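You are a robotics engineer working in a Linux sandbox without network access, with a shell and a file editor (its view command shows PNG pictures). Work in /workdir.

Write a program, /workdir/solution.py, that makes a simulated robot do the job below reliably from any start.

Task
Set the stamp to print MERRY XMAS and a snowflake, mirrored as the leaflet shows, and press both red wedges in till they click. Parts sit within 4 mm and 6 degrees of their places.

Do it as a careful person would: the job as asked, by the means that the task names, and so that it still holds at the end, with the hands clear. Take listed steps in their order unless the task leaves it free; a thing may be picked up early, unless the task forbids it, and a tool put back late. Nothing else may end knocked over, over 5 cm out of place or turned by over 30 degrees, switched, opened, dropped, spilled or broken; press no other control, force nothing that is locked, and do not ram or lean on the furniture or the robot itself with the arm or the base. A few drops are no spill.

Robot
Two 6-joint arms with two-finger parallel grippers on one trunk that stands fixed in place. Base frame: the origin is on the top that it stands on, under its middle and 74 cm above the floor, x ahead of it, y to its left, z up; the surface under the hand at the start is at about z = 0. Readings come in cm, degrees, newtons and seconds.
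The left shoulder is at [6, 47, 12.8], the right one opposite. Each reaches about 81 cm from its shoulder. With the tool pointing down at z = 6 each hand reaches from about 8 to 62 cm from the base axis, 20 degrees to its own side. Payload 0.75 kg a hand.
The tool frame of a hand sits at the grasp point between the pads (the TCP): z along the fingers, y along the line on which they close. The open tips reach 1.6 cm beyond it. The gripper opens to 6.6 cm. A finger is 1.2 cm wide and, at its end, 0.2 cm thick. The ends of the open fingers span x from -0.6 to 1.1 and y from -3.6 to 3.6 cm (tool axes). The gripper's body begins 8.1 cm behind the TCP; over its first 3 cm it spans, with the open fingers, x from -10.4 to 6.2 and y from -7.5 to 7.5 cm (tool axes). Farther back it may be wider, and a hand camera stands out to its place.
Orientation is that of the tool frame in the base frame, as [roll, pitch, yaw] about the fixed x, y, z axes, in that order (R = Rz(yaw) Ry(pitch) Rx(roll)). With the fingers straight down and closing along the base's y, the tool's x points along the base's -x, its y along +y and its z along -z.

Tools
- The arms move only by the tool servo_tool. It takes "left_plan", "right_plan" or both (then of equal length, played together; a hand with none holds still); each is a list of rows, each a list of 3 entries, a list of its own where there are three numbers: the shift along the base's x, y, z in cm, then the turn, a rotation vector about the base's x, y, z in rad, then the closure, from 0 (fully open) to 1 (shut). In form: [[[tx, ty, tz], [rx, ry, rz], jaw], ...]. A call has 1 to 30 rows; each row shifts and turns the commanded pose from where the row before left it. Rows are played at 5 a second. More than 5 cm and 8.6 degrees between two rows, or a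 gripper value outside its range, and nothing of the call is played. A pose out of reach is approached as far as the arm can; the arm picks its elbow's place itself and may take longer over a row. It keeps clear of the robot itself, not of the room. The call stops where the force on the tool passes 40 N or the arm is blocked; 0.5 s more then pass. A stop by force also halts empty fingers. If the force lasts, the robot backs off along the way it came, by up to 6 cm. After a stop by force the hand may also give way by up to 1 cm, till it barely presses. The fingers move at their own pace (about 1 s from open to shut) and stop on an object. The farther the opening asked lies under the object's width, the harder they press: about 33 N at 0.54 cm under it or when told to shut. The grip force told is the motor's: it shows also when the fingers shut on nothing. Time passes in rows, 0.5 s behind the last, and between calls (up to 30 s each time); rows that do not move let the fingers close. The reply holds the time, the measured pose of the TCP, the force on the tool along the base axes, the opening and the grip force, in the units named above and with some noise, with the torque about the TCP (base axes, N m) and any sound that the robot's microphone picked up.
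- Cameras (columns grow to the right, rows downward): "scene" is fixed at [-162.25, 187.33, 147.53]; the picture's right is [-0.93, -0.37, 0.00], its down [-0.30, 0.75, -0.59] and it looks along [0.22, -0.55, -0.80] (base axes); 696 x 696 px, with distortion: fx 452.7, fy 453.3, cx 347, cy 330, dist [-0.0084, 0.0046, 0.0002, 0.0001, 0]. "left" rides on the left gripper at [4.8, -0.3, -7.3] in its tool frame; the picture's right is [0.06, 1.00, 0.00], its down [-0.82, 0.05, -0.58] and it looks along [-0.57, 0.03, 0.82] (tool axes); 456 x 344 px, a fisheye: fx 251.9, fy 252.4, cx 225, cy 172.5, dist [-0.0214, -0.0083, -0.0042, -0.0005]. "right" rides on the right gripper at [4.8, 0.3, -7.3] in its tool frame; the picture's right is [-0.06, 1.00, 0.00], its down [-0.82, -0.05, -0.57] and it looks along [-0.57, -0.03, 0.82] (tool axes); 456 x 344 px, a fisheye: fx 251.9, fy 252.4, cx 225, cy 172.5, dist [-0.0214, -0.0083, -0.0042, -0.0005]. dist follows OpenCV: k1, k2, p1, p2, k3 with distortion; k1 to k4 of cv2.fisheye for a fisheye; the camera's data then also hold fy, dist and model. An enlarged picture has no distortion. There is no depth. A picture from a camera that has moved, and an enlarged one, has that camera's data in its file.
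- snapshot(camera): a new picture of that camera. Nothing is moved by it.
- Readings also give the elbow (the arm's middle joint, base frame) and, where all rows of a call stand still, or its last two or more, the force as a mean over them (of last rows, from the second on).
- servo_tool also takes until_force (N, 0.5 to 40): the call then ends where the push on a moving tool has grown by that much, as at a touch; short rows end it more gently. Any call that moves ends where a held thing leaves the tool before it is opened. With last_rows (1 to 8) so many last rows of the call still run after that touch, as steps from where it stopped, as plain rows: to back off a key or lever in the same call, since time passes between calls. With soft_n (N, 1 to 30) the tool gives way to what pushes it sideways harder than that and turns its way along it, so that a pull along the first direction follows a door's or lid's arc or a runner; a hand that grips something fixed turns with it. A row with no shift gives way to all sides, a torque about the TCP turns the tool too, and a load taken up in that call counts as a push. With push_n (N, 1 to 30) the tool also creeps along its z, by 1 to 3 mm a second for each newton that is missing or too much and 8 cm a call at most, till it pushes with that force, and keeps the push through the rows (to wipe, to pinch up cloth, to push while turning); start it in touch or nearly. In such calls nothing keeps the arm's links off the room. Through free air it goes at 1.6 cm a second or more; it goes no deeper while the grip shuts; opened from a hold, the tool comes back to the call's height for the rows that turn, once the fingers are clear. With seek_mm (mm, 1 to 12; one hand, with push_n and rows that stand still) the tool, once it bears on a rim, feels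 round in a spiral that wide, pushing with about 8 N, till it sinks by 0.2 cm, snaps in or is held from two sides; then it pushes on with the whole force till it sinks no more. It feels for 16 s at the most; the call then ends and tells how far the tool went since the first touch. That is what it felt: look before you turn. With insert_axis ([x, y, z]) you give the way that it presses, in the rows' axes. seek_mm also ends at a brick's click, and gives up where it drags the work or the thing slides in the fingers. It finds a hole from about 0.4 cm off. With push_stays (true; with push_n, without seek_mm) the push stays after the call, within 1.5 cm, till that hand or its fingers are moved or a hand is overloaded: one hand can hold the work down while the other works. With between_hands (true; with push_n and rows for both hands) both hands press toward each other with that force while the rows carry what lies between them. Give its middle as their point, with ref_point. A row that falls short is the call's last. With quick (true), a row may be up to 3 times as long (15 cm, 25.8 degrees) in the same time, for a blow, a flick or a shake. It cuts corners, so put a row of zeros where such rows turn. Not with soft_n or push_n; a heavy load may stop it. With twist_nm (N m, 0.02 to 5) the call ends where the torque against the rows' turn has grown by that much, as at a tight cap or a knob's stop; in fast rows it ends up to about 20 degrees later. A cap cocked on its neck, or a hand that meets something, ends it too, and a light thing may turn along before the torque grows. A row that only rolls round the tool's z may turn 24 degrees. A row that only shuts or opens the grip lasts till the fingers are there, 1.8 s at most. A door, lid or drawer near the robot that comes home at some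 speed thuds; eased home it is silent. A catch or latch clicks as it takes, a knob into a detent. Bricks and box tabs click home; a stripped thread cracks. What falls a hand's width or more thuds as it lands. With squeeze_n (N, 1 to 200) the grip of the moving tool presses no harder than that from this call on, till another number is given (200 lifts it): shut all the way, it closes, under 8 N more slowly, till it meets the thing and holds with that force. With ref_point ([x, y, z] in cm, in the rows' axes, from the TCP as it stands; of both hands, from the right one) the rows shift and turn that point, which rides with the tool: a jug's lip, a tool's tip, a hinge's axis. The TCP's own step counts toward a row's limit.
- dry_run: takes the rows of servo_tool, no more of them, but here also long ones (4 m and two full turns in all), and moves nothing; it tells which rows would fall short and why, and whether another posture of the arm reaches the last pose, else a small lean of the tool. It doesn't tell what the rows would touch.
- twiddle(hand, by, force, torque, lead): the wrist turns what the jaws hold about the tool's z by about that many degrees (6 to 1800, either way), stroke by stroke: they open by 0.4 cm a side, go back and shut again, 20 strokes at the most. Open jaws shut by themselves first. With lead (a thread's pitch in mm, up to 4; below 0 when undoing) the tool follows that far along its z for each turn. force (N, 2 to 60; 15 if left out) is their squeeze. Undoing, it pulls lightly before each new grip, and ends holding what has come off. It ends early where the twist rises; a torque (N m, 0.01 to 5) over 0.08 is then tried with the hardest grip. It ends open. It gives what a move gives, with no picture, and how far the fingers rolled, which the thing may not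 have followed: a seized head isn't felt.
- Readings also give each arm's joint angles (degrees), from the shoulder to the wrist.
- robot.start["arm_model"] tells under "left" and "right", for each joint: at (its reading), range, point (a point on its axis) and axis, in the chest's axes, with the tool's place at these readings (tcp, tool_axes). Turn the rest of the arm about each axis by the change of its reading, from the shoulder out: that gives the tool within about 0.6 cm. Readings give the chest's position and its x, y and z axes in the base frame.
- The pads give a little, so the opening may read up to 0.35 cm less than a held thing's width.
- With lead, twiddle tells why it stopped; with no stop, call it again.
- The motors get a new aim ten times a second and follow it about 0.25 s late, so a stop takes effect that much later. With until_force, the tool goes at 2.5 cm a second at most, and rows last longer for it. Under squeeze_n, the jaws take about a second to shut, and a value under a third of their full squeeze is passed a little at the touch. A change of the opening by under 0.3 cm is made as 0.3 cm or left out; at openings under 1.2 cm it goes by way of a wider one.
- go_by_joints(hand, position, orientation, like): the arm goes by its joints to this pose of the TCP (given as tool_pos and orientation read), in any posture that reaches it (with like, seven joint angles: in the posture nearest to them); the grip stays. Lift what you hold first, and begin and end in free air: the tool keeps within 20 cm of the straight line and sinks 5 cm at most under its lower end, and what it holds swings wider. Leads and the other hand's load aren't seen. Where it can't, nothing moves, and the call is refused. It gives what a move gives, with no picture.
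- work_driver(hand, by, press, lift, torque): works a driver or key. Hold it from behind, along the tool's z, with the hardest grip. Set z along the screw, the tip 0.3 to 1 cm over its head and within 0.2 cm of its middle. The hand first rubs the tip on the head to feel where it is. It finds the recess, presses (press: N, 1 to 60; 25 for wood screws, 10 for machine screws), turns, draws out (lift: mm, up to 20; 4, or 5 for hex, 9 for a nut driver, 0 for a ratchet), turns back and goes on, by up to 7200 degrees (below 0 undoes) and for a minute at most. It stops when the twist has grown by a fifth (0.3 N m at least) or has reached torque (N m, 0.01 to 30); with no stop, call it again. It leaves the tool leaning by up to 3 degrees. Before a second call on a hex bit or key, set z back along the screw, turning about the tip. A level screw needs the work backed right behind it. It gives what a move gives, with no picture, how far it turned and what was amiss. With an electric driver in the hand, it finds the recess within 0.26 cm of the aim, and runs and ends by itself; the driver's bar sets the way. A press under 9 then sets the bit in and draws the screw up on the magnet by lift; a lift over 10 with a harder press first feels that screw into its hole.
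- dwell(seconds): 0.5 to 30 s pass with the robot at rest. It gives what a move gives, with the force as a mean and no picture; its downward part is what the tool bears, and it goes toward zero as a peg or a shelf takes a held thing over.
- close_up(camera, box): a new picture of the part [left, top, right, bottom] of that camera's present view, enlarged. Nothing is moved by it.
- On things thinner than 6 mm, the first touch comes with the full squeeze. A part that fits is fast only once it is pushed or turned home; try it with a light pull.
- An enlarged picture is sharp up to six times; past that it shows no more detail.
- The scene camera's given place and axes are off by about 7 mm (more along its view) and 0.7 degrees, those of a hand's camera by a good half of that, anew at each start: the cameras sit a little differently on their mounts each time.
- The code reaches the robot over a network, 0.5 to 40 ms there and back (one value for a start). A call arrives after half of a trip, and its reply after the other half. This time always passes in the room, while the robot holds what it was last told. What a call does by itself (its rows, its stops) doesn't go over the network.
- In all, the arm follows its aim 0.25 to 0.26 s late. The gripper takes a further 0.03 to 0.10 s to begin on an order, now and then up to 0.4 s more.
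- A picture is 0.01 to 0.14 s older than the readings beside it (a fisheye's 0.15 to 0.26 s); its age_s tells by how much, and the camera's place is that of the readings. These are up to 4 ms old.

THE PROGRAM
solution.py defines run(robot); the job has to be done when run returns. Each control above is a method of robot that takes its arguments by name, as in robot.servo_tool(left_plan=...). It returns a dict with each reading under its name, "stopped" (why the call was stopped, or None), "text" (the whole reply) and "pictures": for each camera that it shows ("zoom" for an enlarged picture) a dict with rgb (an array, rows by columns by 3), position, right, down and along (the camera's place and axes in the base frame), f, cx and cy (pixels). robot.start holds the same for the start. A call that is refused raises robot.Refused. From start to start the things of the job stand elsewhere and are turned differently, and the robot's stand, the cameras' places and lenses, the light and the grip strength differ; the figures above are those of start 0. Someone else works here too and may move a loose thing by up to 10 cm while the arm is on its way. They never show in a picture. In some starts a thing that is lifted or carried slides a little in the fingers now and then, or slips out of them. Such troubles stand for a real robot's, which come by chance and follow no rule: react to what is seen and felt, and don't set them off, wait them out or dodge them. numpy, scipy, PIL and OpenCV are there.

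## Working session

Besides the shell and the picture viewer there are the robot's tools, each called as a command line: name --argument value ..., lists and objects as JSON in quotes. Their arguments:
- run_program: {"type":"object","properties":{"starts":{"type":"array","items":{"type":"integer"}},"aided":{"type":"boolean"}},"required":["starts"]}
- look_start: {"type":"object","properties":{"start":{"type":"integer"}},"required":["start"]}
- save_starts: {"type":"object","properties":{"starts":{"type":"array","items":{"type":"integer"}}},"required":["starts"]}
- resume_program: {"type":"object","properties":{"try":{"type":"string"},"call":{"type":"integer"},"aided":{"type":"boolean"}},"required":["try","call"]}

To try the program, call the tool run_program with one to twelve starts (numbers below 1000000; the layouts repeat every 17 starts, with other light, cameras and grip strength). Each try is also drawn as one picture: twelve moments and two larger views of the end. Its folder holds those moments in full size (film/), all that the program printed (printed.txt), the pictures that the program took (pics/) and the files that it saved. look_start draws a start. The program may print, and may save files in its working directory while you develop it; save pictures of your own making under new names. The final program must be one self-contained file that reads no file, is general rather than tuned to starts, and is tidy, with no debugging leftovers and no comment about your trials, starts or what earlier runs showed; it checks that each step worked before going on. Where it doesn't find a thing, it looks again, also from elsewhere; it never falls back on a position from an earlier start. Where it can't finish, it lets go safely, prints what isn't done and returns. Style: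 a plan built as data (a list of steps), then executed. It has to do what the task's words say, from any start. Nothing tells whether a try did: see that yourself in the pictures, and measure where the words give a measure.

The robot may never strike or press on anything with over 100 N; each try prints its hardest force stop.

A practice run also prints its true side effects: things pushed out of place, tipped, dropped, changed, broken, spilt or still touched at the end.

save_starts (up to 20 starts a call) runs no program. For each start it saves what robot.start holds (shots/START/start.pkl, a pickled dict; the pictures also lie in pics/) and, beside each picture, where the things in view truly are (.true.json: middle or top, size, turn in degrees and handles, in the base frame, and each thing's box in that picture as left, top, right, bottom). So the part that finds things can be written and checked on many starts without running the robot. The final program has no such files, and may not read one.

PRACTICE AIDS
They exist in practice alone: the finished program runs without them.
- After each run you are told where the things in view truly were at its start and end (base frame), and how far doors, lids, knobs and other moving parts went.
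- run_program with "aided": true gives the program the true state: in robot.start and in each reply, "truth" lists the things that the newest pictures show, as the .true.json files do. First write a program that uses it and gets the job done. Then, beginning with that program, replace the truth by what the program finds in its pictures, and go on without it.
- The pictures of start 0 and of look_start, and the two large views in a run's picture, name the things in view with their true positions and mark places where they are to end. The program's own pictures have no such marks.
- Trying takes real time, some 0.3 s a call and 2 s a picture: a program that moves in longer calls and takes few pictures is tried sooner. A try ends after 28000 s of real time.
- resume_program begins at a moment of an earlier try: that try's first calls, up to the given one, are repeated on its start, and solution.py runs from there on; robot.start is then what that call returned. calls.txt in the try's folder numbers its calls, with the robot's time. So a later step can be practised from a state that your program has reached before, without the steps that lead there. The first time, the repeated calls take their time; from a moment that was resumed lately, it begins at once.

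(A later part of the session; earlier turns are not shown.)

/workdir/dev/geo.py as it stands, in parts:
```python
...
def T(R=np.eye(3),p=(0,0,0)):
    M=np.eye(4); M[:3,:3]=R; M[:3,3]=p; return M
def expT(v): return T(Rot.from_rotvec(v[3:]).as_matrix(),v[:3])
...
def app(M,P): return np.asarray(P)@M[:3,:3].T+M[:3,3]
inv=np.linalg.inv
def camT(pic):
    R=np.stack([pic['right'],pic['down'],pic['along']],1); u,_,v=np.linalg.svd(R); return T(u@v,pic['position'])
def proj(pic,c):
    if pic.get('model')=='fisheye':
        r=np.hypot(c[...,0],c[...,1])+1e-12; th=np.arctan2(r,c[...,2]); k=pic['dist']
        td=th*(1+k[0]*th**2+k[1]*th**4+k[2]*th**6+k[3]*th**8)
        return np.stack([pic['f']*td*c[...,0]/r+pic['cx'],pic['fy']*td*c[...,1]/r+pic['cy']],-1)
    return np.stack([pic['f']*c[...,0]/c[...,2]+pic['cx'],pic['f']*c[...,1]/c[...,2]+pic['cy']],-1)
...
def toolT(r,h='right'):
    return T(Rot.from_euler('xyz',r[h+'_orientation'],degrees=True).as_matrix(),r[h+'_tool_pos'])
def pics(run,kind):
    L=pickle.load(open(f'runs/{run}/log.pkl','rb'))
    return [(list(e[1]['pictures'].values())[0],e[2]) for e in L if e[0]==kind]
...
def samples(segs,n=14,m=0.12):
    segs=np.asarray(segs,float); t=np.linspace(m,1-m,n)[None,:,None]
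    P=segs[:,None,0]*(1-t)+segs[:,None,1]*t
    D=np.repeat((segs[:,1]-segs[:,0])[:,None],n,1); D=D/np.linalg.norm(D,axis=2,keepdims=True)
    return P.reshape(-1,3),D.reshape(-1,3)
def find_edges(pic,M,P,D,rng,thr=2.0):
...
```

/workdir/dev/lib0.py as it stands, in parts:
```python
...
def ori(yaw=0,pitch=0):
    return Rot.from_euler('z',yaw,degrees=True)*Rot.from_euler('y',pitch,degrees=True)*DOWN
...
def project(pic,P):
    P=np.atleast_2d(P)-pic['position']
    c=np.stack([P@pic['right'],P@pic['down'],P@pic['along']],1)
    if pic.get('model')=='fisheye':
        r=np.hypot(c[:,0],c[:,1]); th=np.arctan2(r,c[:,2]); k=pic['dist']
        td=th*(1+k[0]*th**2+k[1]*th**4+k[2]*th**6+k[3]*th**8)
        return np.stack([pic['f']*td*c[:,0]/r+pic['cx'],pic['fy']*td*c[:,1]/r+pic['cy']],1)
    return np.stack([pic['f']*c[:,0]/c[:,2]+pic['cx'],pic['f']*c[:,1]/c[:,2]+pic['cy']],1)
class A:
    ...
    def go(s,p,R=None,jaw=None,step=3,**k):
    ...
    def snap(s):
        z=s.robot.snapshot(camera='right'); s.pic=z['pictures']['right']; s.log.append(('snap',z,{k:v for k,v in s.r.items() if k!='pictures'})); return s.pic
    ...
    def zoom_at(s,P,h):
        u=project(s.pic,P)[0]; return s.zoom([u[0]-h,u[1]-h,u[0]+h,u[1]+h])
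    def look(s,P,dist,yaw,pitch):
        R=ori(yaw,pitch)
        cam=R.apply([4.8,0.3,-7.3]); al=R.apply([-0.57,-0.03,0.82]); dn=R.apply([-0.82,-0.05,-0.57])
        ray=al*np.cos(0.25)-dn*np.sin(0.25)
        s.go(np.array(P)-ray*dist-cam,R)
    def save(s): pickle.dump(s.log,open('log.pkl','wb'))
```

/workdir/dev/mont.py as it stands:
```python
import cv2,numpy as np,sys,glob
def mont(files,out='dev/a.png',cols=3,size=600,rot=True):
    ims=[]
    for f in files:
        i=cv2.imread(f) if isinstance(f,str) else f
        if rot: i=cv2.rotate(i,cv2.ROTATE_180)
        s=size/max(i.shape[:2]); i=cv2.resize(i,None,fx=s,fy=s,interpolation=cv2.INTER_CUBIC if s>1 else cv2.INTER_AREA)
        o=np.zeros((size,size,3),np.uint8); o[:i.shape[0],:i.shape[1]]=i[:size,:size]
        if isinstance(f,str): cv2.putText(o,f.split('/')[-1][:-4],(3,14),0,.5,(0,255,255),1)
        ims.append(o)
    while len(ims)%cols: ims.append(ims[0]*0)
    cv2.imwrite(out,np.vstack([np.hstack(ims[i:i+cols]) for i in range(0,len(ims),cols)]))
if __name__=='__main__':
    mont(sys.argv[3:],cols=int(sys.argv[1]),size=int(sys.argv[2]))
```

View /workdir/dev/a.png

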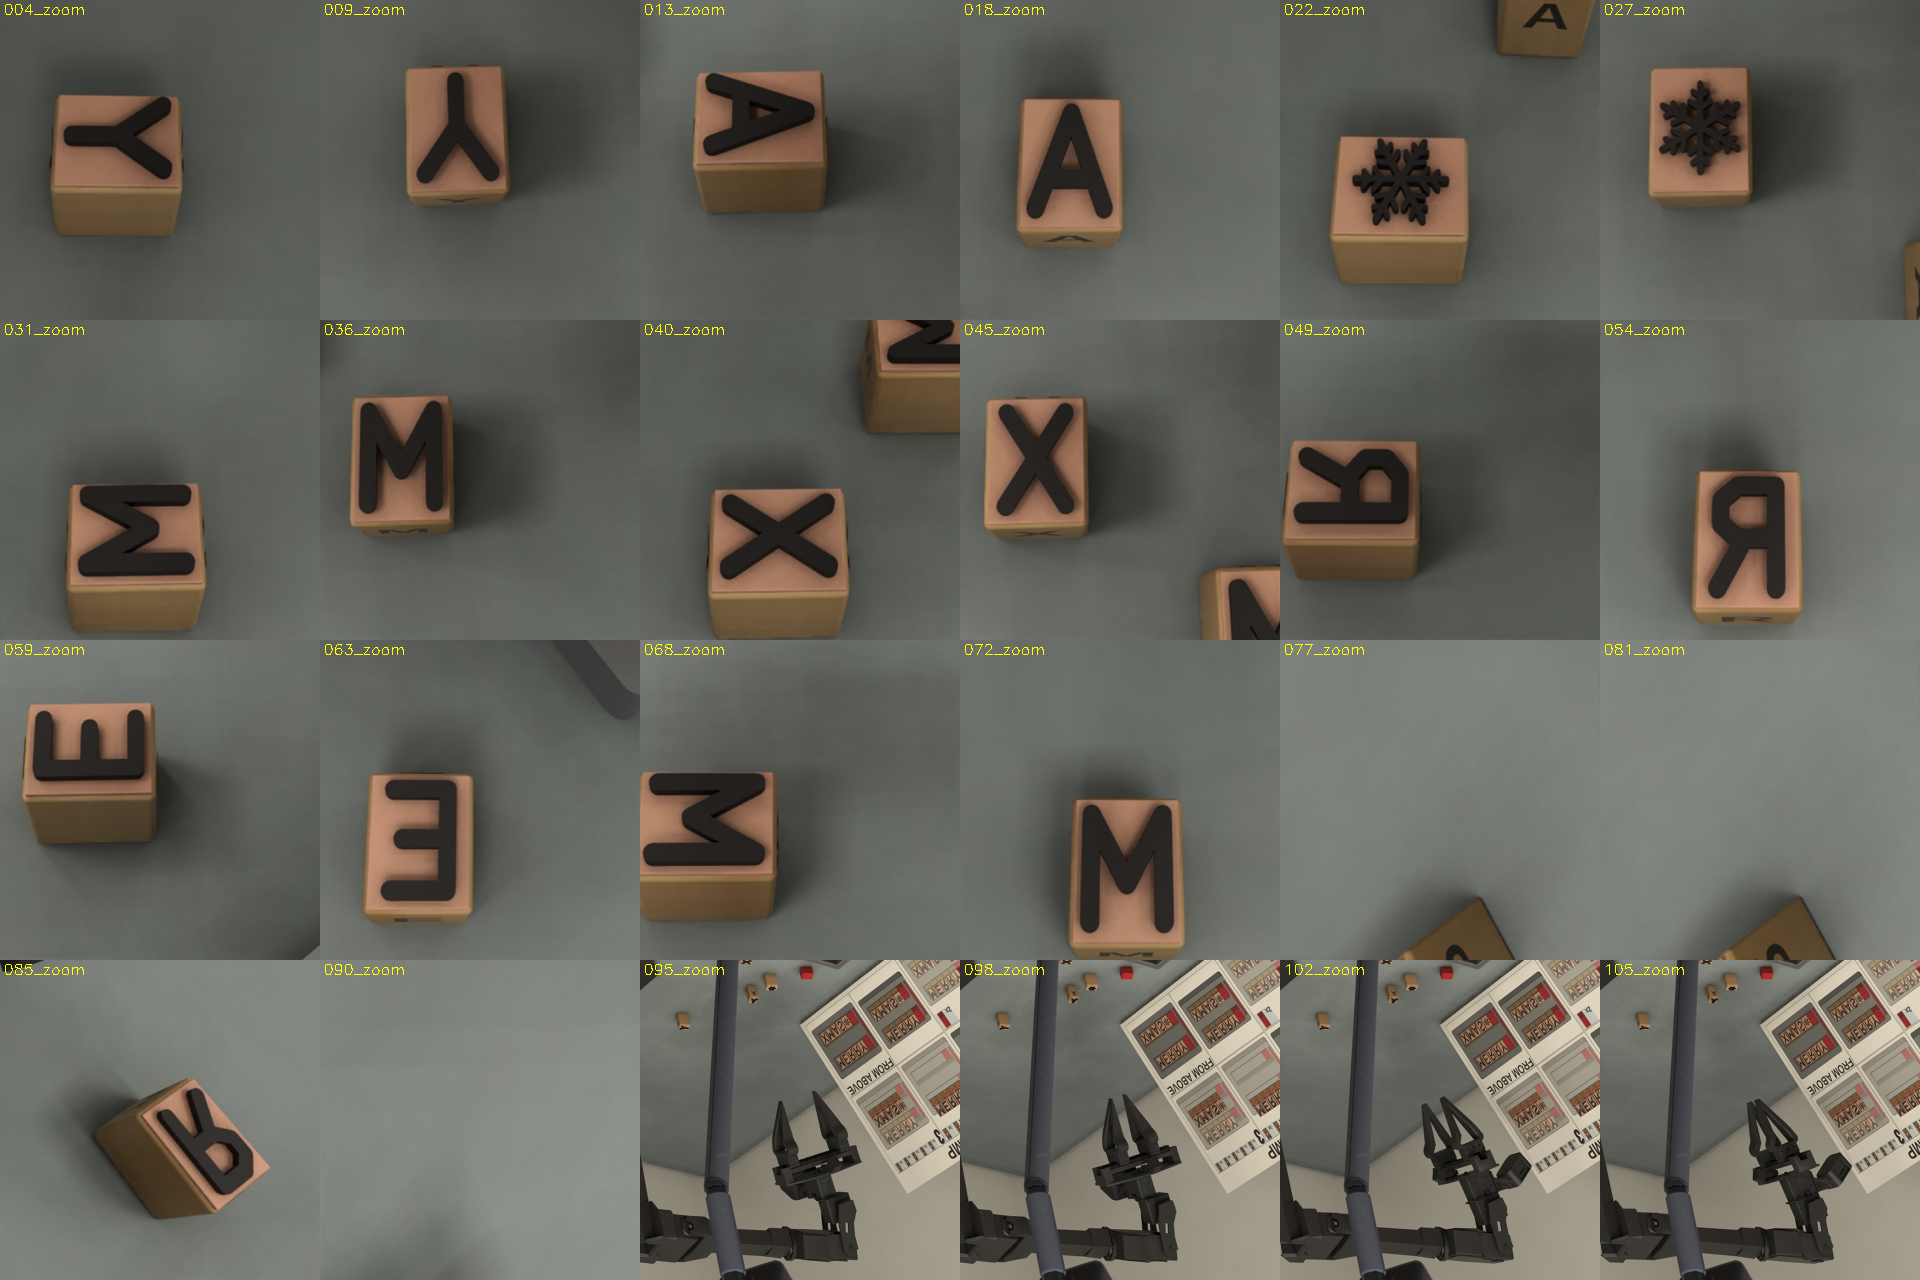

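```bash
cd /workdir; cat dev/lib0.py > solution.py; cat >> solution.py <<'E'
def run(robot):
    a=A(robot)
    H=np.array([38,-21.6,1.6])
    a.go([30,-22,14],ori(90,0))
    a.look(H,17,90,0); a.go(a.p)
    p0=a.p.copy()
    print(robot.dry_run(right_plan=[[[0,0,1],[0,0,0],0]]))
    a.snap()
    for ax in range(3):
        for k,s in enumerate([2,4,6,8,10,8,6,4,2,0,-2,-4,-6,-8,-10,-5,0]):
            p=p0.copy(); p[ax]+=s*0.1; a.go(p)
            if k%2==0: a.zoom_at(H,100)
    for i in range(3):
        a.r=robot.dwell(seconds=5); print(a.r['right_tool_pos'],a.r['right_orientation'])
    a.zoom_at(H,100)
    # S block
    P=np.array([44.5,-4.5,1.7])
    a.look(P,15,106,0); a.go(a.p); a.snap(); a.zoom_at(P,45)
    a.look(P+[-2,0,0],20,16,0); a.go(a.p); a.snap(); a.zoom_at(P,40)
    # silhouettes
    P=np.array([28,-28,24.]); v=P-[-162.25,187.33,147.53]; v/=np.linalg.norm(v)
    z=np.array([0,0,-1.]); z-=v*(z@v); z/=np.linalg.norm(z)
    a.go([28,-20,20],ori(20,0))
    for y in (-v,np.cross(z,v)):
        R=Rot.from_matrix(np.stack([np.cross(y,z),y,z],1))
        if (R*a.R.inv()).magnitude()>2: R=R*Rot.from_euler('z',180,degrees=True)
        for jaw in (0,0.6):
            a.go(P,R,jaw); a.go(P)
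            s=robot.start['pictures']['scene']; u=project(s,P-z*7)[0]
            q=robot.close_up(camera='scene',box=[u[0]-45,max(u[1]-45,0),u[0]+45,max(u[1]-45,0)+90]); a.log.append(('scene',q,a.r))
    a.save()
E
```

```text
(no output)
```

run_program --starts '[1]' --aided true

```text
start 1: the program ran to its end; ended at 78 s after 108 calls; force stops 0; side effects: none; picture: runs/007_start1/film.png
truly, at the start (base frame, cm): type holder middle [38.0, -21.6, 0.8], turned 1.0 degrees; letter m block middle [24.6, -9.4, 1.3], turned -174.0 degrees; letter e block middle [32.1, -13.2, 1.3], turned -124.0 degrees; letter r block middle [27.5, -2.5, 1.3], turned -5.0 degrees; letter r block middle [24.1, -23.6, 1.3], turned -174.0 degrees; letter y block middle [29.5, -54.3, 1.3], turned 107.0 degrees; letter x block middle [26.3, -30.0, 1.3], turned -68.0 degrees; letter m block middle [25.2, -34.2, 1.3], turned -68.0 degrees; letter a block middle [35.4, -40.4, 1.3], turned -159.0 degrees; letter s block middle [44.5, -4.5, 1.3], turned -74.0 degrees; snowflake block middle [35.9, -35.4, 1.3], turned -66.0 degrees; red wedge middle [40.6, -30.6, 0.7], turned 28.0 degrees; red wedge middle [18.4, -33.6, 0.7], turned 105.0 degrees; thick rainbow tag middle [40.5, 49.3, 2.3], turned -90.0 degrees; rainbow trimmings board middle [34.0, 46.0, 1.1], turned -90.0 degrees; sample card middle [43.5, 27.5, 0.5], turned -90.0 degrees
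truly, at the end (base frame, cm): type holder middle [38.0, -21.6, 0.8], turned 1.0 degrees; letter m block middle [24.6, -9.4, 1.3], turned -174.0 degrees; letter e block middle [32.1, -13.2, 1.3], turned -124.0 degrees; letter r block middle [27.5, -2.5, 1.3], turned -5.0 degrees; letter r block middle [24.1, -23.6, 1.3], turned -174.0 degrees; letter y block middle [29.5, -54.3, 1.3], turned 107.0 degrees; letter x block middle [26.3, -30.0, 1.3], turned -68.0 degrees; letter m block middle [25.2, -34.2, 1.3], turned -68.0 degrees; letter a block middle [35.4, -40.4, 1.3], turned -159.0 degrees; letter s block middle [44.5, -4.5, 1.3], turned -74.0 degrees; snowflake block middle [35.9, -35.4, 1.3], turned -66.0 degrees; red wedge middle [40.6, -30.6, 0.7], turned 28.0 degrees; red wedge middle [18.4, -33.6, 0.7], turned 105.0 degrees; thick rainbow tag middle [40.5, 49.3, 2.3], turned -90.0 degrees; rainbow trimmings board middle [34.0, 46.0, 1.1], turned -90.0 degrees; sample card middle [43.5, 27.5, 0.5], turned -90.0 degrees
0.5 0.6 0.1] None F [0.7, 1.0, 1.7] w 6.59 0.0 t 37.9
1.80 times; it has an f, cx and cy of its own
go [ 38.02 -22.74   9.8 ] err [ 0.08 -0.13  0.18] [0.6 0.6 0.1] None F [0.6, -0.3, 2.7] w 6.59 0.0 t 38.6
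go [ 38.02 -22.74   9.6 ] err [ 0.05 -0.14  0.13] [0.6 0.6 0.1] None F [1.1, 0.7, 1.5] w 6.59 0.1 t 39.3
1.80 times; it has an f, cx and cy of its own
go [ 38.02 -22.74   9.4 ] err [ 0.02 -0.16  0.01] [0.5 0.6 0.1] None F [1.3, 1.0, 1.5] w 6.59 0.0 t 40.0
go [ 38.02 -22.74   9.2 ] err [ 0.07 -0.12  0.06] [0.5 0.6 0.1] None F [1.2, -0.5, 1.9] w 6.59 0.0 t 40.8
1.80 times; it has an f, cx and cy of its own
go [ 38.02 -22.74   9.7 ] err [-0.12 -0.27 -0.47] [0.1 1.2 0.1] None F [-0.3, -0.8, 0.5] w 6.59 0.1 t 41.5
go [ 38.02 -22.74  10.2 ] err [-0.32 -0.41 -0.94] [-0.3  1.7  0.1] None F [-0.2, -0.6, -1.4] w 6.59 0.1 t 42.2
1.80 times; it has an f, cx and cy of its own
[37.72, -23.05, 9.38] [178.4, -0.2, -89.9]
[37.76, -23.0, 9.46] [178.5, -0.1, -89.9]
[37.78, -22.96, 9.52] [178.5, -0.1, -89.8]
1.80 times; it has an f, cx and cy of its own
go [44.67 -4.91  8.43] err [-0.34 -0.46 -0.82] [-0.6  1.9 -0.6] None F [-6.6, -6.8, -1.7] w 6.59 0.1 t 60.8
go [44.67 -4.91  8.43] err [-0.24 -0.35 -0.75] [-0.6  1.8 -0.6] None F [-6.3, -7.5, -1.5] w 6.59 0.1 t 61.5
4.68 times; it has an f, cx and cy of its own
go [40.39 -5.07 13.11] err [-0.04 -0.05 -1.72] [-1.2  0.8  0.5] None F [7.0, 7.4, 0.5] w 6.59 0.2 t 64.8
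go [40.39 -5.07 13.11] err [-0.08 -0.06 -1.71] [-1.2  0.9  0.2] None F [5.9, 6.8, 1.2] w 6.59 0.0 t 65.5
5.49 times; it has an f, cx and cy of its own
go [ 28. -20.  20.] err [-0.02  0.25 -0.46] [-0.3  0.2 -0.4] None F [3.6, 3.8, 1.5] w 6.59 0.0 t 67.5
go [ 28. -28.  24.] err [ 0.16  0.09 -0.35] [-0.3  0.5 -0.7] None F [2.9, 1.4, 0.3] w 6.59 0.0 t 69.0
go [ 28. -28.  24.] err [ 0.09  0.1  -0.31] [-0.1  0.6 -0.6] None F [4.1, 2.3, 0.4] w 6.59 0.1 t 69.7
go [ 28. -28.  24.] err [ 0.05  0.11 -0.29] [ 0.   0.8 -0.6] None F [2.2, 1.6, 0.4] w 2.59 0.1 t 71.1
go [ 28. -28.  24.] err [ 0.04  0.1  -0.29] [ 0.   0.8 -0.6] None F [2.5, 1.4, 0.3] w 2.59 0.1 t 71.8
go [ 28. -28.  24.] err [-0.28 -0.08 -0.33] [-0.6  2.1 -0.7] None F [-3.0, -1.5, -2.5] w 6.59 0.0 t 75.1
go [ 28. -28.  24.] err [-0.27 -0.08 -0.32] [-0.6  2.1 -0.6] None F [-3.2, -1.1, -2.5] w 6.59 0.1 t 75.8
go [ 28. -28.  24.] err [-0.24 -0.1  -0.32] [-0.6  1.9 -0.3] None F [-3.4, -1.9, -2.3] w 2.59 0.0 t 77.2
go [ 28. -28.  24.] err [-0.23 -0.1  -0.31] [-0.6  1.9 -0.3] None F [-2.8, -1.1, -2.5] w 2.59 0.0 t 77.9
```

```bash
cd /workdir; sed -n 1,6p runs/007_start1/printed.txt | cut -c1-600; cat > dev/kin.py <<'E'
from geo import *
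class Kin:
    def __init__(s,start,hand='right'):
        m=start['arm_model'][hand]; J=[0,1,3,4,5,6]
        s.q0=np.radians(m['at'])[J]; s.ax=np.array(m['axis'])[J]; s.ax/=np.linalg.norm(s.ax,axis=1,keepdims=True)
        c=np.array(start['chest position']); s.pt=np.array(m['point'])[J]+c
        A=np.array(m['tool_axes']).T; u,_,v=np.linalg.svd(A); s.T0=T(u@v,np.array(m['tcp'])+c)
        s.lim=np.radians(m['range'])[J]
    def fk(s,q,jac=False):
        M=np.eye(4); ax=[];pt=[]
        for a,p,d in zip(s.ax,s.pt,q-s.q0):
            ax.append(M[:3,:3]@a); pt.append(app(M,p))
            R=Rot.from_rotvec(a*d).as_matrix(); M=M@T(R,p-R@p)
        M=M@s.T0
        if not jac: return M
        ax=np.array(ax);pt=np.array(pt)
        return M,np.vstack([np.cross(ax,M[:3,3]-pt).T,ax.T]),ax,pt
    def ik(s,G,q):
        q=np.array(q,float)
        for _ in range(30):
            M,J,_,_=s.fk(q,True); e=np.r_[G[:3,3]-M[:3,3],Rot.from_matrix(G[:3,:3]@M[:3,:3].T).as_rotvec()]
            d=np.linalg.solve(J,e); q+=d*min(1,0.5/(abs(d).max()+1e-12))
            if abs(d).max()<1e-7: break
        return q
def qread(r): return np.radians(r['right_joint angles'])[[0,1,3,4,5,6]]
def rect(x0,x1,y0,y1,z): return [[[x0,y0,z],[x1,y0,z]],[[x1,y0,z],[x1,y1,z]],[[x1,y1,z],[x0,y1,z]],[[x0,y1,z],[x0,y0,z]]]
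HP,HD=samples(rect(-5.909,5.909,-4.307,4.307,1.6)+rect(-5.657,-5.257,-3.3,3.3,1.6)+rect(-4.93,4.93,1.015,3.385,1.6)+rect(-4.93,4.93,-3.385,-1.015,1.6),20)
def fit(pic,M,P,D,rs=(6,3,2,1.5)):
    for rng in rs:
        u,n,ok,b=find_edges(pic,M,P,D,rng)
        s=least_squares(lambda v:((proj(pic,app(M@expT(v),P[ok]))-u[ok])*n[ok]).sum(1),np.zeros(6),loss='cauchy',f_scale=rng/5)
        M=M@expT(s.x)
    return M,np.median(abs(s.fun))
E
cat > dev/k1.py <<'E'
import sys; sys.path.insert(0,'dev')
from kin import *
np.set_printoptions(precision=2,suppress=True,linewidth=200)
st=pickle.load(open('shots/1/start.pkl','rb')); K=Kin(st)
L=pickle.load(open('runs/007_start1/log.pkl','rb'))
H=T(Rot.from_euler('z',1,degrees=True).as_matrix(),[38,-21.6,0])
Ms=pickle.load(open('dev/Ms.pkl','rb')); Z=pics('005_start1','zoom'); E=H@inv(fit(Z[3][0],Ms[3],HP,HD)[0])@inv(camT(Z[3][0]))
n=0
for e in L[:88]:
    if e[0]=='go':
        r=e[3]; q=K.ik(toolT(r),qread(r)); qc=K.ik(T(e[2],e[1]),q)
        print('cmd',np.degrees(qc),'q-qc',np.degrees(q-qc),'F',r['right_ft_force'], 'q-qr',abs(np.degrees(q-qread(r))).max().round(2))
    if e[0]=='zoom' and n<28:
        n+=1
        p=e[1]['pictures']['zoom']; C=camT(p); M,res=fit(p,inv(E@C)@H,HP,HD,(10,6,3,2,1.5)); Ct=H@inv(M); E=Ct@inv(C)
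        Tr=toolT(e[2]); X=inv(Tr)@C; 
        if n==1: X0=X
        Tt=Ct@inv(X0); q=K.ik(C@inv(X0),qread(e[2])); qt=K.ik(Tt,q)
        print('                      true-read',Tt[:3,3]-(C@inv(X0))[:3,3],np.degrees(qt-q),round(res,2),X[:3,3])
E
python3 dev/k1.py;  python3 dev/mont.py 3 500 $(ls runs/007_start1/pics/*zoom.png | tail -6)
```

```text
go [ 30. -22.  14.] err [-0.34 -0.46 -0.19] [-0.3  1.2 -1. ] None F [-2.0, -2.9, -0.9] w 6.59 0.1 t 3.3
go [ 38.02 -22.74  10.2 ] err [-0.56 -0.29 -0.36] [-0.2  1.4 -0.2] None F [-4.2, -2.9, 0.0] w 6.59 0.0 t 4.6
go [ 38.02 -22.74  10.2 ] err [-0.52 -0.26 -0.36] [-0.1  1.3 -0. ] None F [-4.0, -1.3, -0.3] w 6.59 0.0 t 5.3
{'stopped': None, 'text': 'every row is in reach', 'every row is in reach': '', 'truth': [{'name': 'type holder', 'centre': [38.0, -21.6, 0.8], 'size': [11.8, 8.6, 1.6], 'yaw': 1.0, 'tilt': 0, 'foot_top_z': [0.0, 1.6]}, {'name': 'letter m block', 'centre': [24.6, -9.4, 1.3], 'size': [1.6, 2.0, 2.5], 'yaw': -174.0, 'tilt': 0, 'foot_top_z': [0.0, 2.5]}, {'name': 'letter e block', 'centre': [32.1, -13.2, 1.3], 'size': [1.6, 2.0, 2.5], 'yaw': -124.0, 'tilt': 0, 'foot_top_z': [0.0, 2.5]}, {'name': 'letter r block', 'centre': [27.5, -2.5, 1.3], 'size': [1.6, 2.0, 2.5], 'yaw': -5.0, 'tilt': 0, 'foot_
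go [ 38.22 -22.74  10.2 ] err [-0.49 -0.24 -0.4 ] [-0.1  1.3 -0. ] None F [-4.3, -2.2, 0.0] w 6.59 0.1 t 6.0
1.80 times; it has an f, cx and cy of its own
cmd [ 46.19   0.1  106.99  -0.04  72.94 -43.84] q-qc [-0.51 -0.26  0.7   0.7   0.6   0.29] F [-2.0, -2.9, -0.9] q-qr 0.06
cmd [ 37.18  12.2   98.67  -0.04  69.15 -52.85] q-qc [-0.19 -0.08  0.87  0.73  0.45 -0.26] F [-4.2, -2.9, 0.0] q-qr 0.06
cmd [ 37.18  12.2   98.67  -0.04  69.15 -52.85] q-qc [-0.2  -0.07  0.86  0.75  0.31 -0.47] F [-4.0, -1.3, -0.3] q-qr 0.08
cmd [ 37.01  12.48  98.27  -0.04  69.28 -53.02] q-qc [-0.21  0.02  0.82  0.75  0.27 -0.47] F [-4.3, -2.2, 0.0] q-qr 0.1
                      true-read [ 0.48 -0.22  0.23] [ 0.81  2.69 -4.22 -3.08  5.4  -0.17] 0.23 [ 4.84  0.2  -7.35]
cmd [ 36.84  12.76  97.86  -0.04  69.4  -53.19] q-qc [-0.18  0.15  0.78  0.74  0.17 -0.45] F [-4.2, -2.2, -0.5] q-qr 0.07
cmd [ 36.67  13.04  97.46  -0.04  69.52 -53.36] q-qc [-0.16  0.15  0.72  0.74  0.24 -0.42] F [-4.4, -2.8, -0.4] q-qr 0.06
                      true-read [ 0.37 -0.26  0.2 ] [ 1.09  2.23 -3.53 -3.57  4.73  0.73] 0.27 [ 4.82  0.2  -7.36]
cmd [ 36.5   13.32  97.05  -0.04  69.65 -53.53] q-qc [-0.11 -0.04  0.93  0.82  0.16 -0.4 ] F [-4.1, -2.7, -0.6] q-qr 0.09
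cmd [ 36.34  13.6   96.63  -0.04  69.78 -53.7 ] q-qc [-0.21 -0.11  1.1   0.82  0.06 -0.5 ] F [-4.2, -3.4, -1.0] q-qr 0.07
                      true-read [ 0.35 -0.4  -0.08] [ 0.16  1.51 -2.   -1.95  2.71 -0.72] 0.07 [ 4.82  0.19 -7.37]
cmd [ 36.5   13.32  97.05  -0.04  69.65 -53.53] q-qc [-0.38  0.2   0.61  0.82  0.24 -0.67] F [-2.2, -1.6, 0.3] q-qr 0.07
cmd [ 36.67  13.04  97.46  -0.04  69.52 -53.36] q-qc [-0.54  0.49  0.18  0.82  0.38 -0.82] F [0.9, -1.2, -0.5] q-qr 0.07
                      true-read [ 0.39 -0.44 -0.08] [ 0.08  1.52 -1.99 -1.95  2.69 -0.74] 0.06 [ 4.83  0.19 -7.37]
cmd [ 36.84  12.76  97.86  -0.04  69.4  -53.19] q-qc [-0.63  0.81 -0.28  0.75  0.44 -0.89] F [2.9, 2.5, 0.2] q-qr 0.11
cmd [ 37.01  12.48  98.27  -0.04  69.28 -53.02] q-qc [-0.69  1.09 -0.24  0.77  0.49 -1.16] F [3.9, 2.5, -0.7] q-qr 0.08
                      true-read [ 0.55 -0.41  0.06] [-0.02  1.52 -2.29 -1.96  2.72 -0.74] 0.06 [ 4.84  0.22 -7.35]
cmd [ 37.18  12.2   98.67  -0.04  69.15 -52.85] q-qc [-0.76  1.29 -0.36  0.84  0.48 -1.16] F [4.2, 3.2, -0.7] q-qr 0.1
cmd [ 37.35  11.92  99.07  -0.04  69.03 -52.68] q-qc [-0.63  1.28 -0.28  0.76  0.47 -1.1 ] F [5.0, 2.0, 0.0] q-qr 0.11
                      true-read [ 0.59 -0.28  0.2 ] [ 0.83  2.54 -3.97 -3.49  4.89  0.53] 0.28 [ 4.86  0.19 -7.34]
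cmd [ 37.53  11.64  99.46  -0.04  68.92 -52.51] q-qc [-0.75  1.18 -0.15  0.78  0.3  -1.23] F [4.9, 2.3, 0.1] q-qr 0.08
cmd [ 37.7   11.36  99.86  -0.04  68.8  -52.33] q-qc [-0.68  1.25 -0.21  0.79  0.28 -1.17] F [3.6, 2.0, 0.0] q-qr 0.05
                      true-read [ 0.68 -0.29  0.17] [ 0.53  2.86 -4.36 -3.04  5.28 -0.32] 0.23 [ 4.85  0.21 -7.37]
cmd [ 37.88  11.09 100.25  -0.04  68.68 -52.15] q-qc [-0.79  1.22 -0.16  0.79  0.26 -1.29] F [4.4, 3.4, -0.3] q-qr 0.06
cmd [ 38.06  10.81 100.64  -0.04  68.57 -51.97] q-qc [-0.69  1.18 -0.19  0.8   0.33 -1.18] F [3.7, 2.9, -0.2] q-qr 0.05
                      true-read [ 0.72 -0.33  0.18] [ 0.49  2.88 -4.38 -3.12  5.32 -0.29] 0.24 [ 4.85  0.2  -7.36]
cmd [ 37.62  11.5   99.66  -0.04  68.86 -52.42] q-qc [-0.25  0.45  0.84  0.78  0.17 -0.73] F [-1.4, -1.3, -1.3] q-qr 0.07
cmd [ 37.18  12.2   98.67  -0.04  69.15 -52.85] q-qc [-0.2  -0.05  0.89  0.84  0.2  -0.5 ] F [-4.2, -2.3, -1.4] q-qr 0.06
                      true-read [ 0.52 -0.23  0.05] [ 0.75  2.05 -2.97 -3.07  3.53  0.36] 0.17 [ 4.86  0.21 -7.39]
cmd [ 37.41  12.41  98.36  -0.04  69.25 -52.63] q-qc [-0.44 -0.05  0.84  0.83  0.24 -0.74] F [-4.5, -2.1, -0.2] q-qr 0.09
                      true-read [ 0.59 -0.27  0.21] [ 0.64  2.8  -4.34 -3.06  5.41 -0.29] 0.22 [ 4.82  0.23 -7.34]
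cmd [ 37.63  12.62  98.06  -0.04  69.34 -52.4 ] q-qc [-0.65 -0.07  1.    0.83  0.11 -0.95] F [-2.8, -3.4, -0.3] q-qr 0.05
cmd [ 37.86  12.84  97.75  -0.04  69.44 -52.18] q-qc [-0.85  0.03  0.85  0.83  0.16 -1.15] F [-3.1, -2.9, -1.1] q-qr 0.07
                      true-read [ 0.44 -0.25  0.21] [ 1.03  2.37 -3.75 -3.55  4.87  0.67] 0.32 [ 4.83  0.19 -7.37]
cmd [ 38.08  13.05  97.43  -0.04  69.53 -51.96] q-qc [-0.71  0.08  0.81  0.84  0.15 -1.21] F [-2.7, -3.3, -0.9] q-qr 0.07
cmd [ 38.3   13.27  97.12  -0.04  69.63 -51.73] q-qc [-0.73  0.02  0.8   0.84  0.21 -1.23] F [-3.2, -2.7, -0.6] q-qr 0.09
                      true-read [ 0.47 -0.59 -0.09] [-0.15  1.46 -1.88 -1.95  2.65 -0.95] 0.06 [ 4.83  0.24 -7.36]
cmd [ 38.08  13.05  97.43  -0.04  69.53 -51.96] q-qc [-0.51  0.26  0.44  0.84  0.33 -1.01] F [-2.0, -1.8, -0.2] q-qr 0.12
cmd [ 37.86  12.84  97.75  -0.04  69.44 -52.18] q-qc [-0.28  0.49  0.08  0.84  0.46 -0.78] F [0.7, 0.7, 0.2] q-qr 0.1
                      true-read [ 0.42 -0.45 -0.09] [ 0.04  1.52 -1.99 -1.94  2.67 -0.81] 0.05 [ 4.84  0.24 -7.35]
cmd [ 37.63  12.62  98.06  -0.04  69.34 -52.4 ] q-qc [-0.03  0.66 -0.15  0.78  0.44 -0.5 ] F [1.8, 1.2, 0.4] q-qr 0.09
cmd [ 37.41  12.41  98.36  -0.04  69.25 -52.63] q-qc [-0.21  0.9  -0.18  0.82  0.45 -0.5 ] F [3.8, 3.7, 0.6] q-qr 0.12
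                      true-read [ 0.35 -0.23 -0.01] [ 0.36  1.54 -2.17 -1.95  2.71 -0.58] 0.06 [ 4.86  0.23 -7.37]
cmd [ 37.18  12.2   98.67  -0.04  69.15 -52.85] q-qc [-0.06  1.05 -0.21  0.8   0.47 -0.34] F [3.7, 4.4, 0.2] q-qr 0.13
cmd [ 36.95  11.99  98.97  -0.04  69.06 -53.08] q-qc [-0.12  1.25 -0.15  0.85  0.31 -0.43] F [4.3, 3.1, -0.2] q-qr 0.08
                      true-read [ 0.56 -0.15  0.19] [ 0.75  2.89 -4.47 -2.94  5.43 -0.33] 0.22 [ 4.85  0.21 -7.36]
cmd [ 36.72  11.78  99.27  -0.04  68.97 -53.31] q-qc [-0.16  1.23 -0.09  0.85  0.26 -0.46] F [3.6, 3.0, 0.0] q-qr 0.07
cmd [ 36.49  11.57  99.57  -0.04  68.88 -53.54] q-qc [-0.17  1.22 -0.08  0.84  0.27 -0.47] F [3.8, 2.8, -0.8] q-qr 0.11
                      true-read [ 0.6  -0.17  0.18] [ 0.71  2.89 -4.44 -2.98  5.34 -0.27] 0.22 [ 4.85  0.22 -7.36]
cmd [ 36.26  11.36  99.86  -0.04  68.8  -53.77] q-qc [-0.16  1.22 -0.08  0.84  0.27 -0.47] F [4.9, 4.0, 0.0] q-qr 0.12
cmd [ 36.03  11.15 100.15  -0.04  68.71 -54.01] q-qc [-0.15  1.1  -0.13  0.85  0.31 -0.46] F [4.4, 3.1, 0.3] q-qr 0.08
                      true-read [ 0.49 -0.2   0.12] [ 0.83  2.77 -4.12 -3.07  5.18 -0.11] 0.23 [ 4.82  0.18 -7.37]
cmd [ 36.61  11.67  99.42  -0.04  68.93 -53.42] q-qc [-0.69  0.58  0.61  0.86  0.08 -1.  ] F [0.4, -0.2, -1.0] q-qr 0.07
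cmd [ 37.18  12.2   98.67  -0.04  69.15 -52.85] q-qc [-0.66  0.02  1.1   0.8   0.07 -1.15] F [-2.8, -3.0, -1.0] q-qr 0.04
                      true-read [ 0.59 -0.49  0.07] [ 0.38  2.69 -3.89 -3.04  5.11 -0.41] 0.23 [ 4.84  0.16 -7.35]
cmd [ 37.18  12.06  98.45  -0.04  69.51 -52.85] q-qc [-0.71  0.19  0.9   0.86  0.18 -1.11] F [-2.6, -1.9, -1.7] q-qr 0.05
                      true-read [ 0.56 -0.27  0.13] [ 0.69  2.72 -4.05 -3.1   5.03 -0.17] 0.23 [ 4.81  0.2  -7.36]
cmd [ 37.18  11.93  98.23  -0.04  69.86 -52.85] q-qc [-0.69  0.35  1.03  0.84  0.02 -1.09] F [-1.9, -1.9, -1.3] q-qr 0.14
cmd [ 37.18  11.81  98.01  -0.04  70.21 -52.85] q-qc [-0.64  0.45  0.9   0.81  0.2  -1.12] F [-2.3, -2.6, -0.4] q-qr 0.1
                      true-read [ 0.53 -0.28  0.09] [ 0.71  2.79 -4.07 -3.08  5.11 -0.18] 0.23 [ 4.86  0.19 -7.34]
cmd [ 37.18  11.68  97.78  -0.04  70.56 -52.85] q-qc [-0.62  0.53  1.1   0.79  0.05 -1.08] F [-0.9, -0.8, -1.8] q-qr 0.06
cmd [ 37.18  11.55  97.55  -0.04  70.91 -52.85] q-qc [-0.62  0.67  1.05  0.77  0.11 -0.97] F [-0.1, -2.0, -2.2] q-qr 0.07
                      true-read [ 0.44 -0.43 -0.09] [ 0.06  1.5  -1.9  -1.95  2.42 -0.78] 0.07 [ 4.83  0.19 -7.36]
cmd [ 37.18  11.68  97.78  -0.04  70.56 -52.85] q-qc [-0.66  0.53  0.79  0.85  0.46 -1.14] F [-1.3, -0.7, -1.1] q-qr 0.1
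cmd [ 37.18  11.81  98.01  -0.04  70.21 -52.85] q-qc [-0.61  0.42  0.5   0.77  0.4  -0.97] F [-0.8, -1.7, -0.8] q-qr 0.09
                      true-read [ 0.54 -0.27  0.2 ] [ 0.72  2.87 -4.39 -3.11  5.55 -0.17] 0.24 [ 4.84  0.19 -7.35]
cmd [ 37.18  11.93  98.23  -0.04  69.86 -52.85] q-qc [-0.65  0.25  0.34  0.84  0.32 -1.04] F [-0.2, -0.5, 1.1] q-qr 0.04
cmd [ 37.18  12.06  98.45  -0.04  69.51 -52.85] q-qc [-0.64  0.18  0.07  0.89  0.38 -1.05] F [1.8, 0.9, 1.4] q-qr 0.08
                      true-read [ 0.59 -0.24  0.18] [ 0.67  2.91 -4.46 -3.03  5.48 -0.27] 0.24 [ 4.84  0.19 -7.37]
cmd [ 37.18  12.2   98.67  -0.04  69.15 -52.85] q-qc [-0.6   0.04 -0.17  0.79  0.46 -0.98] F [1.1, 0.9, 1.0] q-qr 0.11
cmd [ 37.18  12.33  98.88  -0.04  68.8  -52.85] q-qc [-0.61  0.05 -0.24  0.81  0.38 -1.  ] F [0.7, 1.0, 1.7] q-qr 0.08
                      true-read [ 0.38 -0.46 -0.01] [ 0.07  1.46 -2.05 -1.95  2.85 -0.76] 0.05 [ 4.85  0.21 -7.37]
cmd [ 37.18  12.47  99.1   -0.04  68.45 -52.85] q-qc [-0.64 -0.06 -0.26  0.9   0.46 -1.07] F [0.6, -0.3, 2.7] q-qr 0.07
cmd [ 37.18  12.61  99.31  -0.04  68.1  -52.85] q-qc [-0.62 -0.08 -0.13  0.9   0.35 -1.06] F [1.1, 0.7, 1.5] q-qr 0.06
                      true-read [ 0.37 -0.44 -0.02] [ 0.1   1.41 -1.96 -1.96  2.74 -0.74] 0.06 [ 4.84  0.18 -7.36]
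cmd [ 37.18  12.75  99.52  -0.04  67.75 -52.85] q-qc [-0.58 -0.03  0.03  0.82  0.18 -0.99] F [1.3, 1.0, 1.5] q-qr 0.06
cmd [ 37.18  12.89  99.72  -0.04  67.41 -52.85] q-qc [-0.58  0.05 -0.18  0.82  0.32 -0.99] F [1.2, -0.5, 1.9] q-qr 0.06
                      true-read [ 0.34 -0.49  0.01] [ 0.07  1.32 -1.91 -1.97  2.81 -0.78] 0.06 [ 4.83  0.19 -7.35]
cmd [ 37.18  12.54  99.2   -0.04  68.28 -52.85] q-qc [-0.6   0.44  0.35  0.85  0.12 -1.03] F [-0.3, -0.8, 0.5] q-qr 0.08
cmd [ 37.18  12.2   98.67  -0.04  69.15 -52.85] q-qc [-0.58  0.73  0.91  0.82 -0.09 -0.98] F [-0.2, -0.6, -1.4] q-qr 0.06
                      true-read [ 0.49 -0.38 -0.11] [ 0.06  1.51 -1.92 -1.95  2.28 -0.78] 0.06 [ 4.83  0.22 -7.38]
                      true-read [ 0.61 -0.25  0.18] [ 0.63  2.82 -4.35 -3.01  5.33 -0.31] 0.23 [ 4.85  0.22 -7.34]
cmd [ 47.44  51.62  35.22  -0.04  93.18 -58.61] q-qc [-0.4   0.04  1.52  0.97  0.19  0.24] F [-6.6, -6.8, -1.7] q-qr 0.16
cmd [ 47.44  51.62  35.22  -0.04  93.18 -58.61] q-qc [-0.38  0.58  0.36  0.91  0.73  0.27] F [-6.3, -7.5, -1.5] q-qr 0.32
cmd [50.64 41.36 45.37  0.03 93.29 34.6 ] q-qc [ 0.04  1.21  1.1  -0.13 -0.89 -0.47] F [7.0, 7.4, 0.5] q-qr 0.07
```

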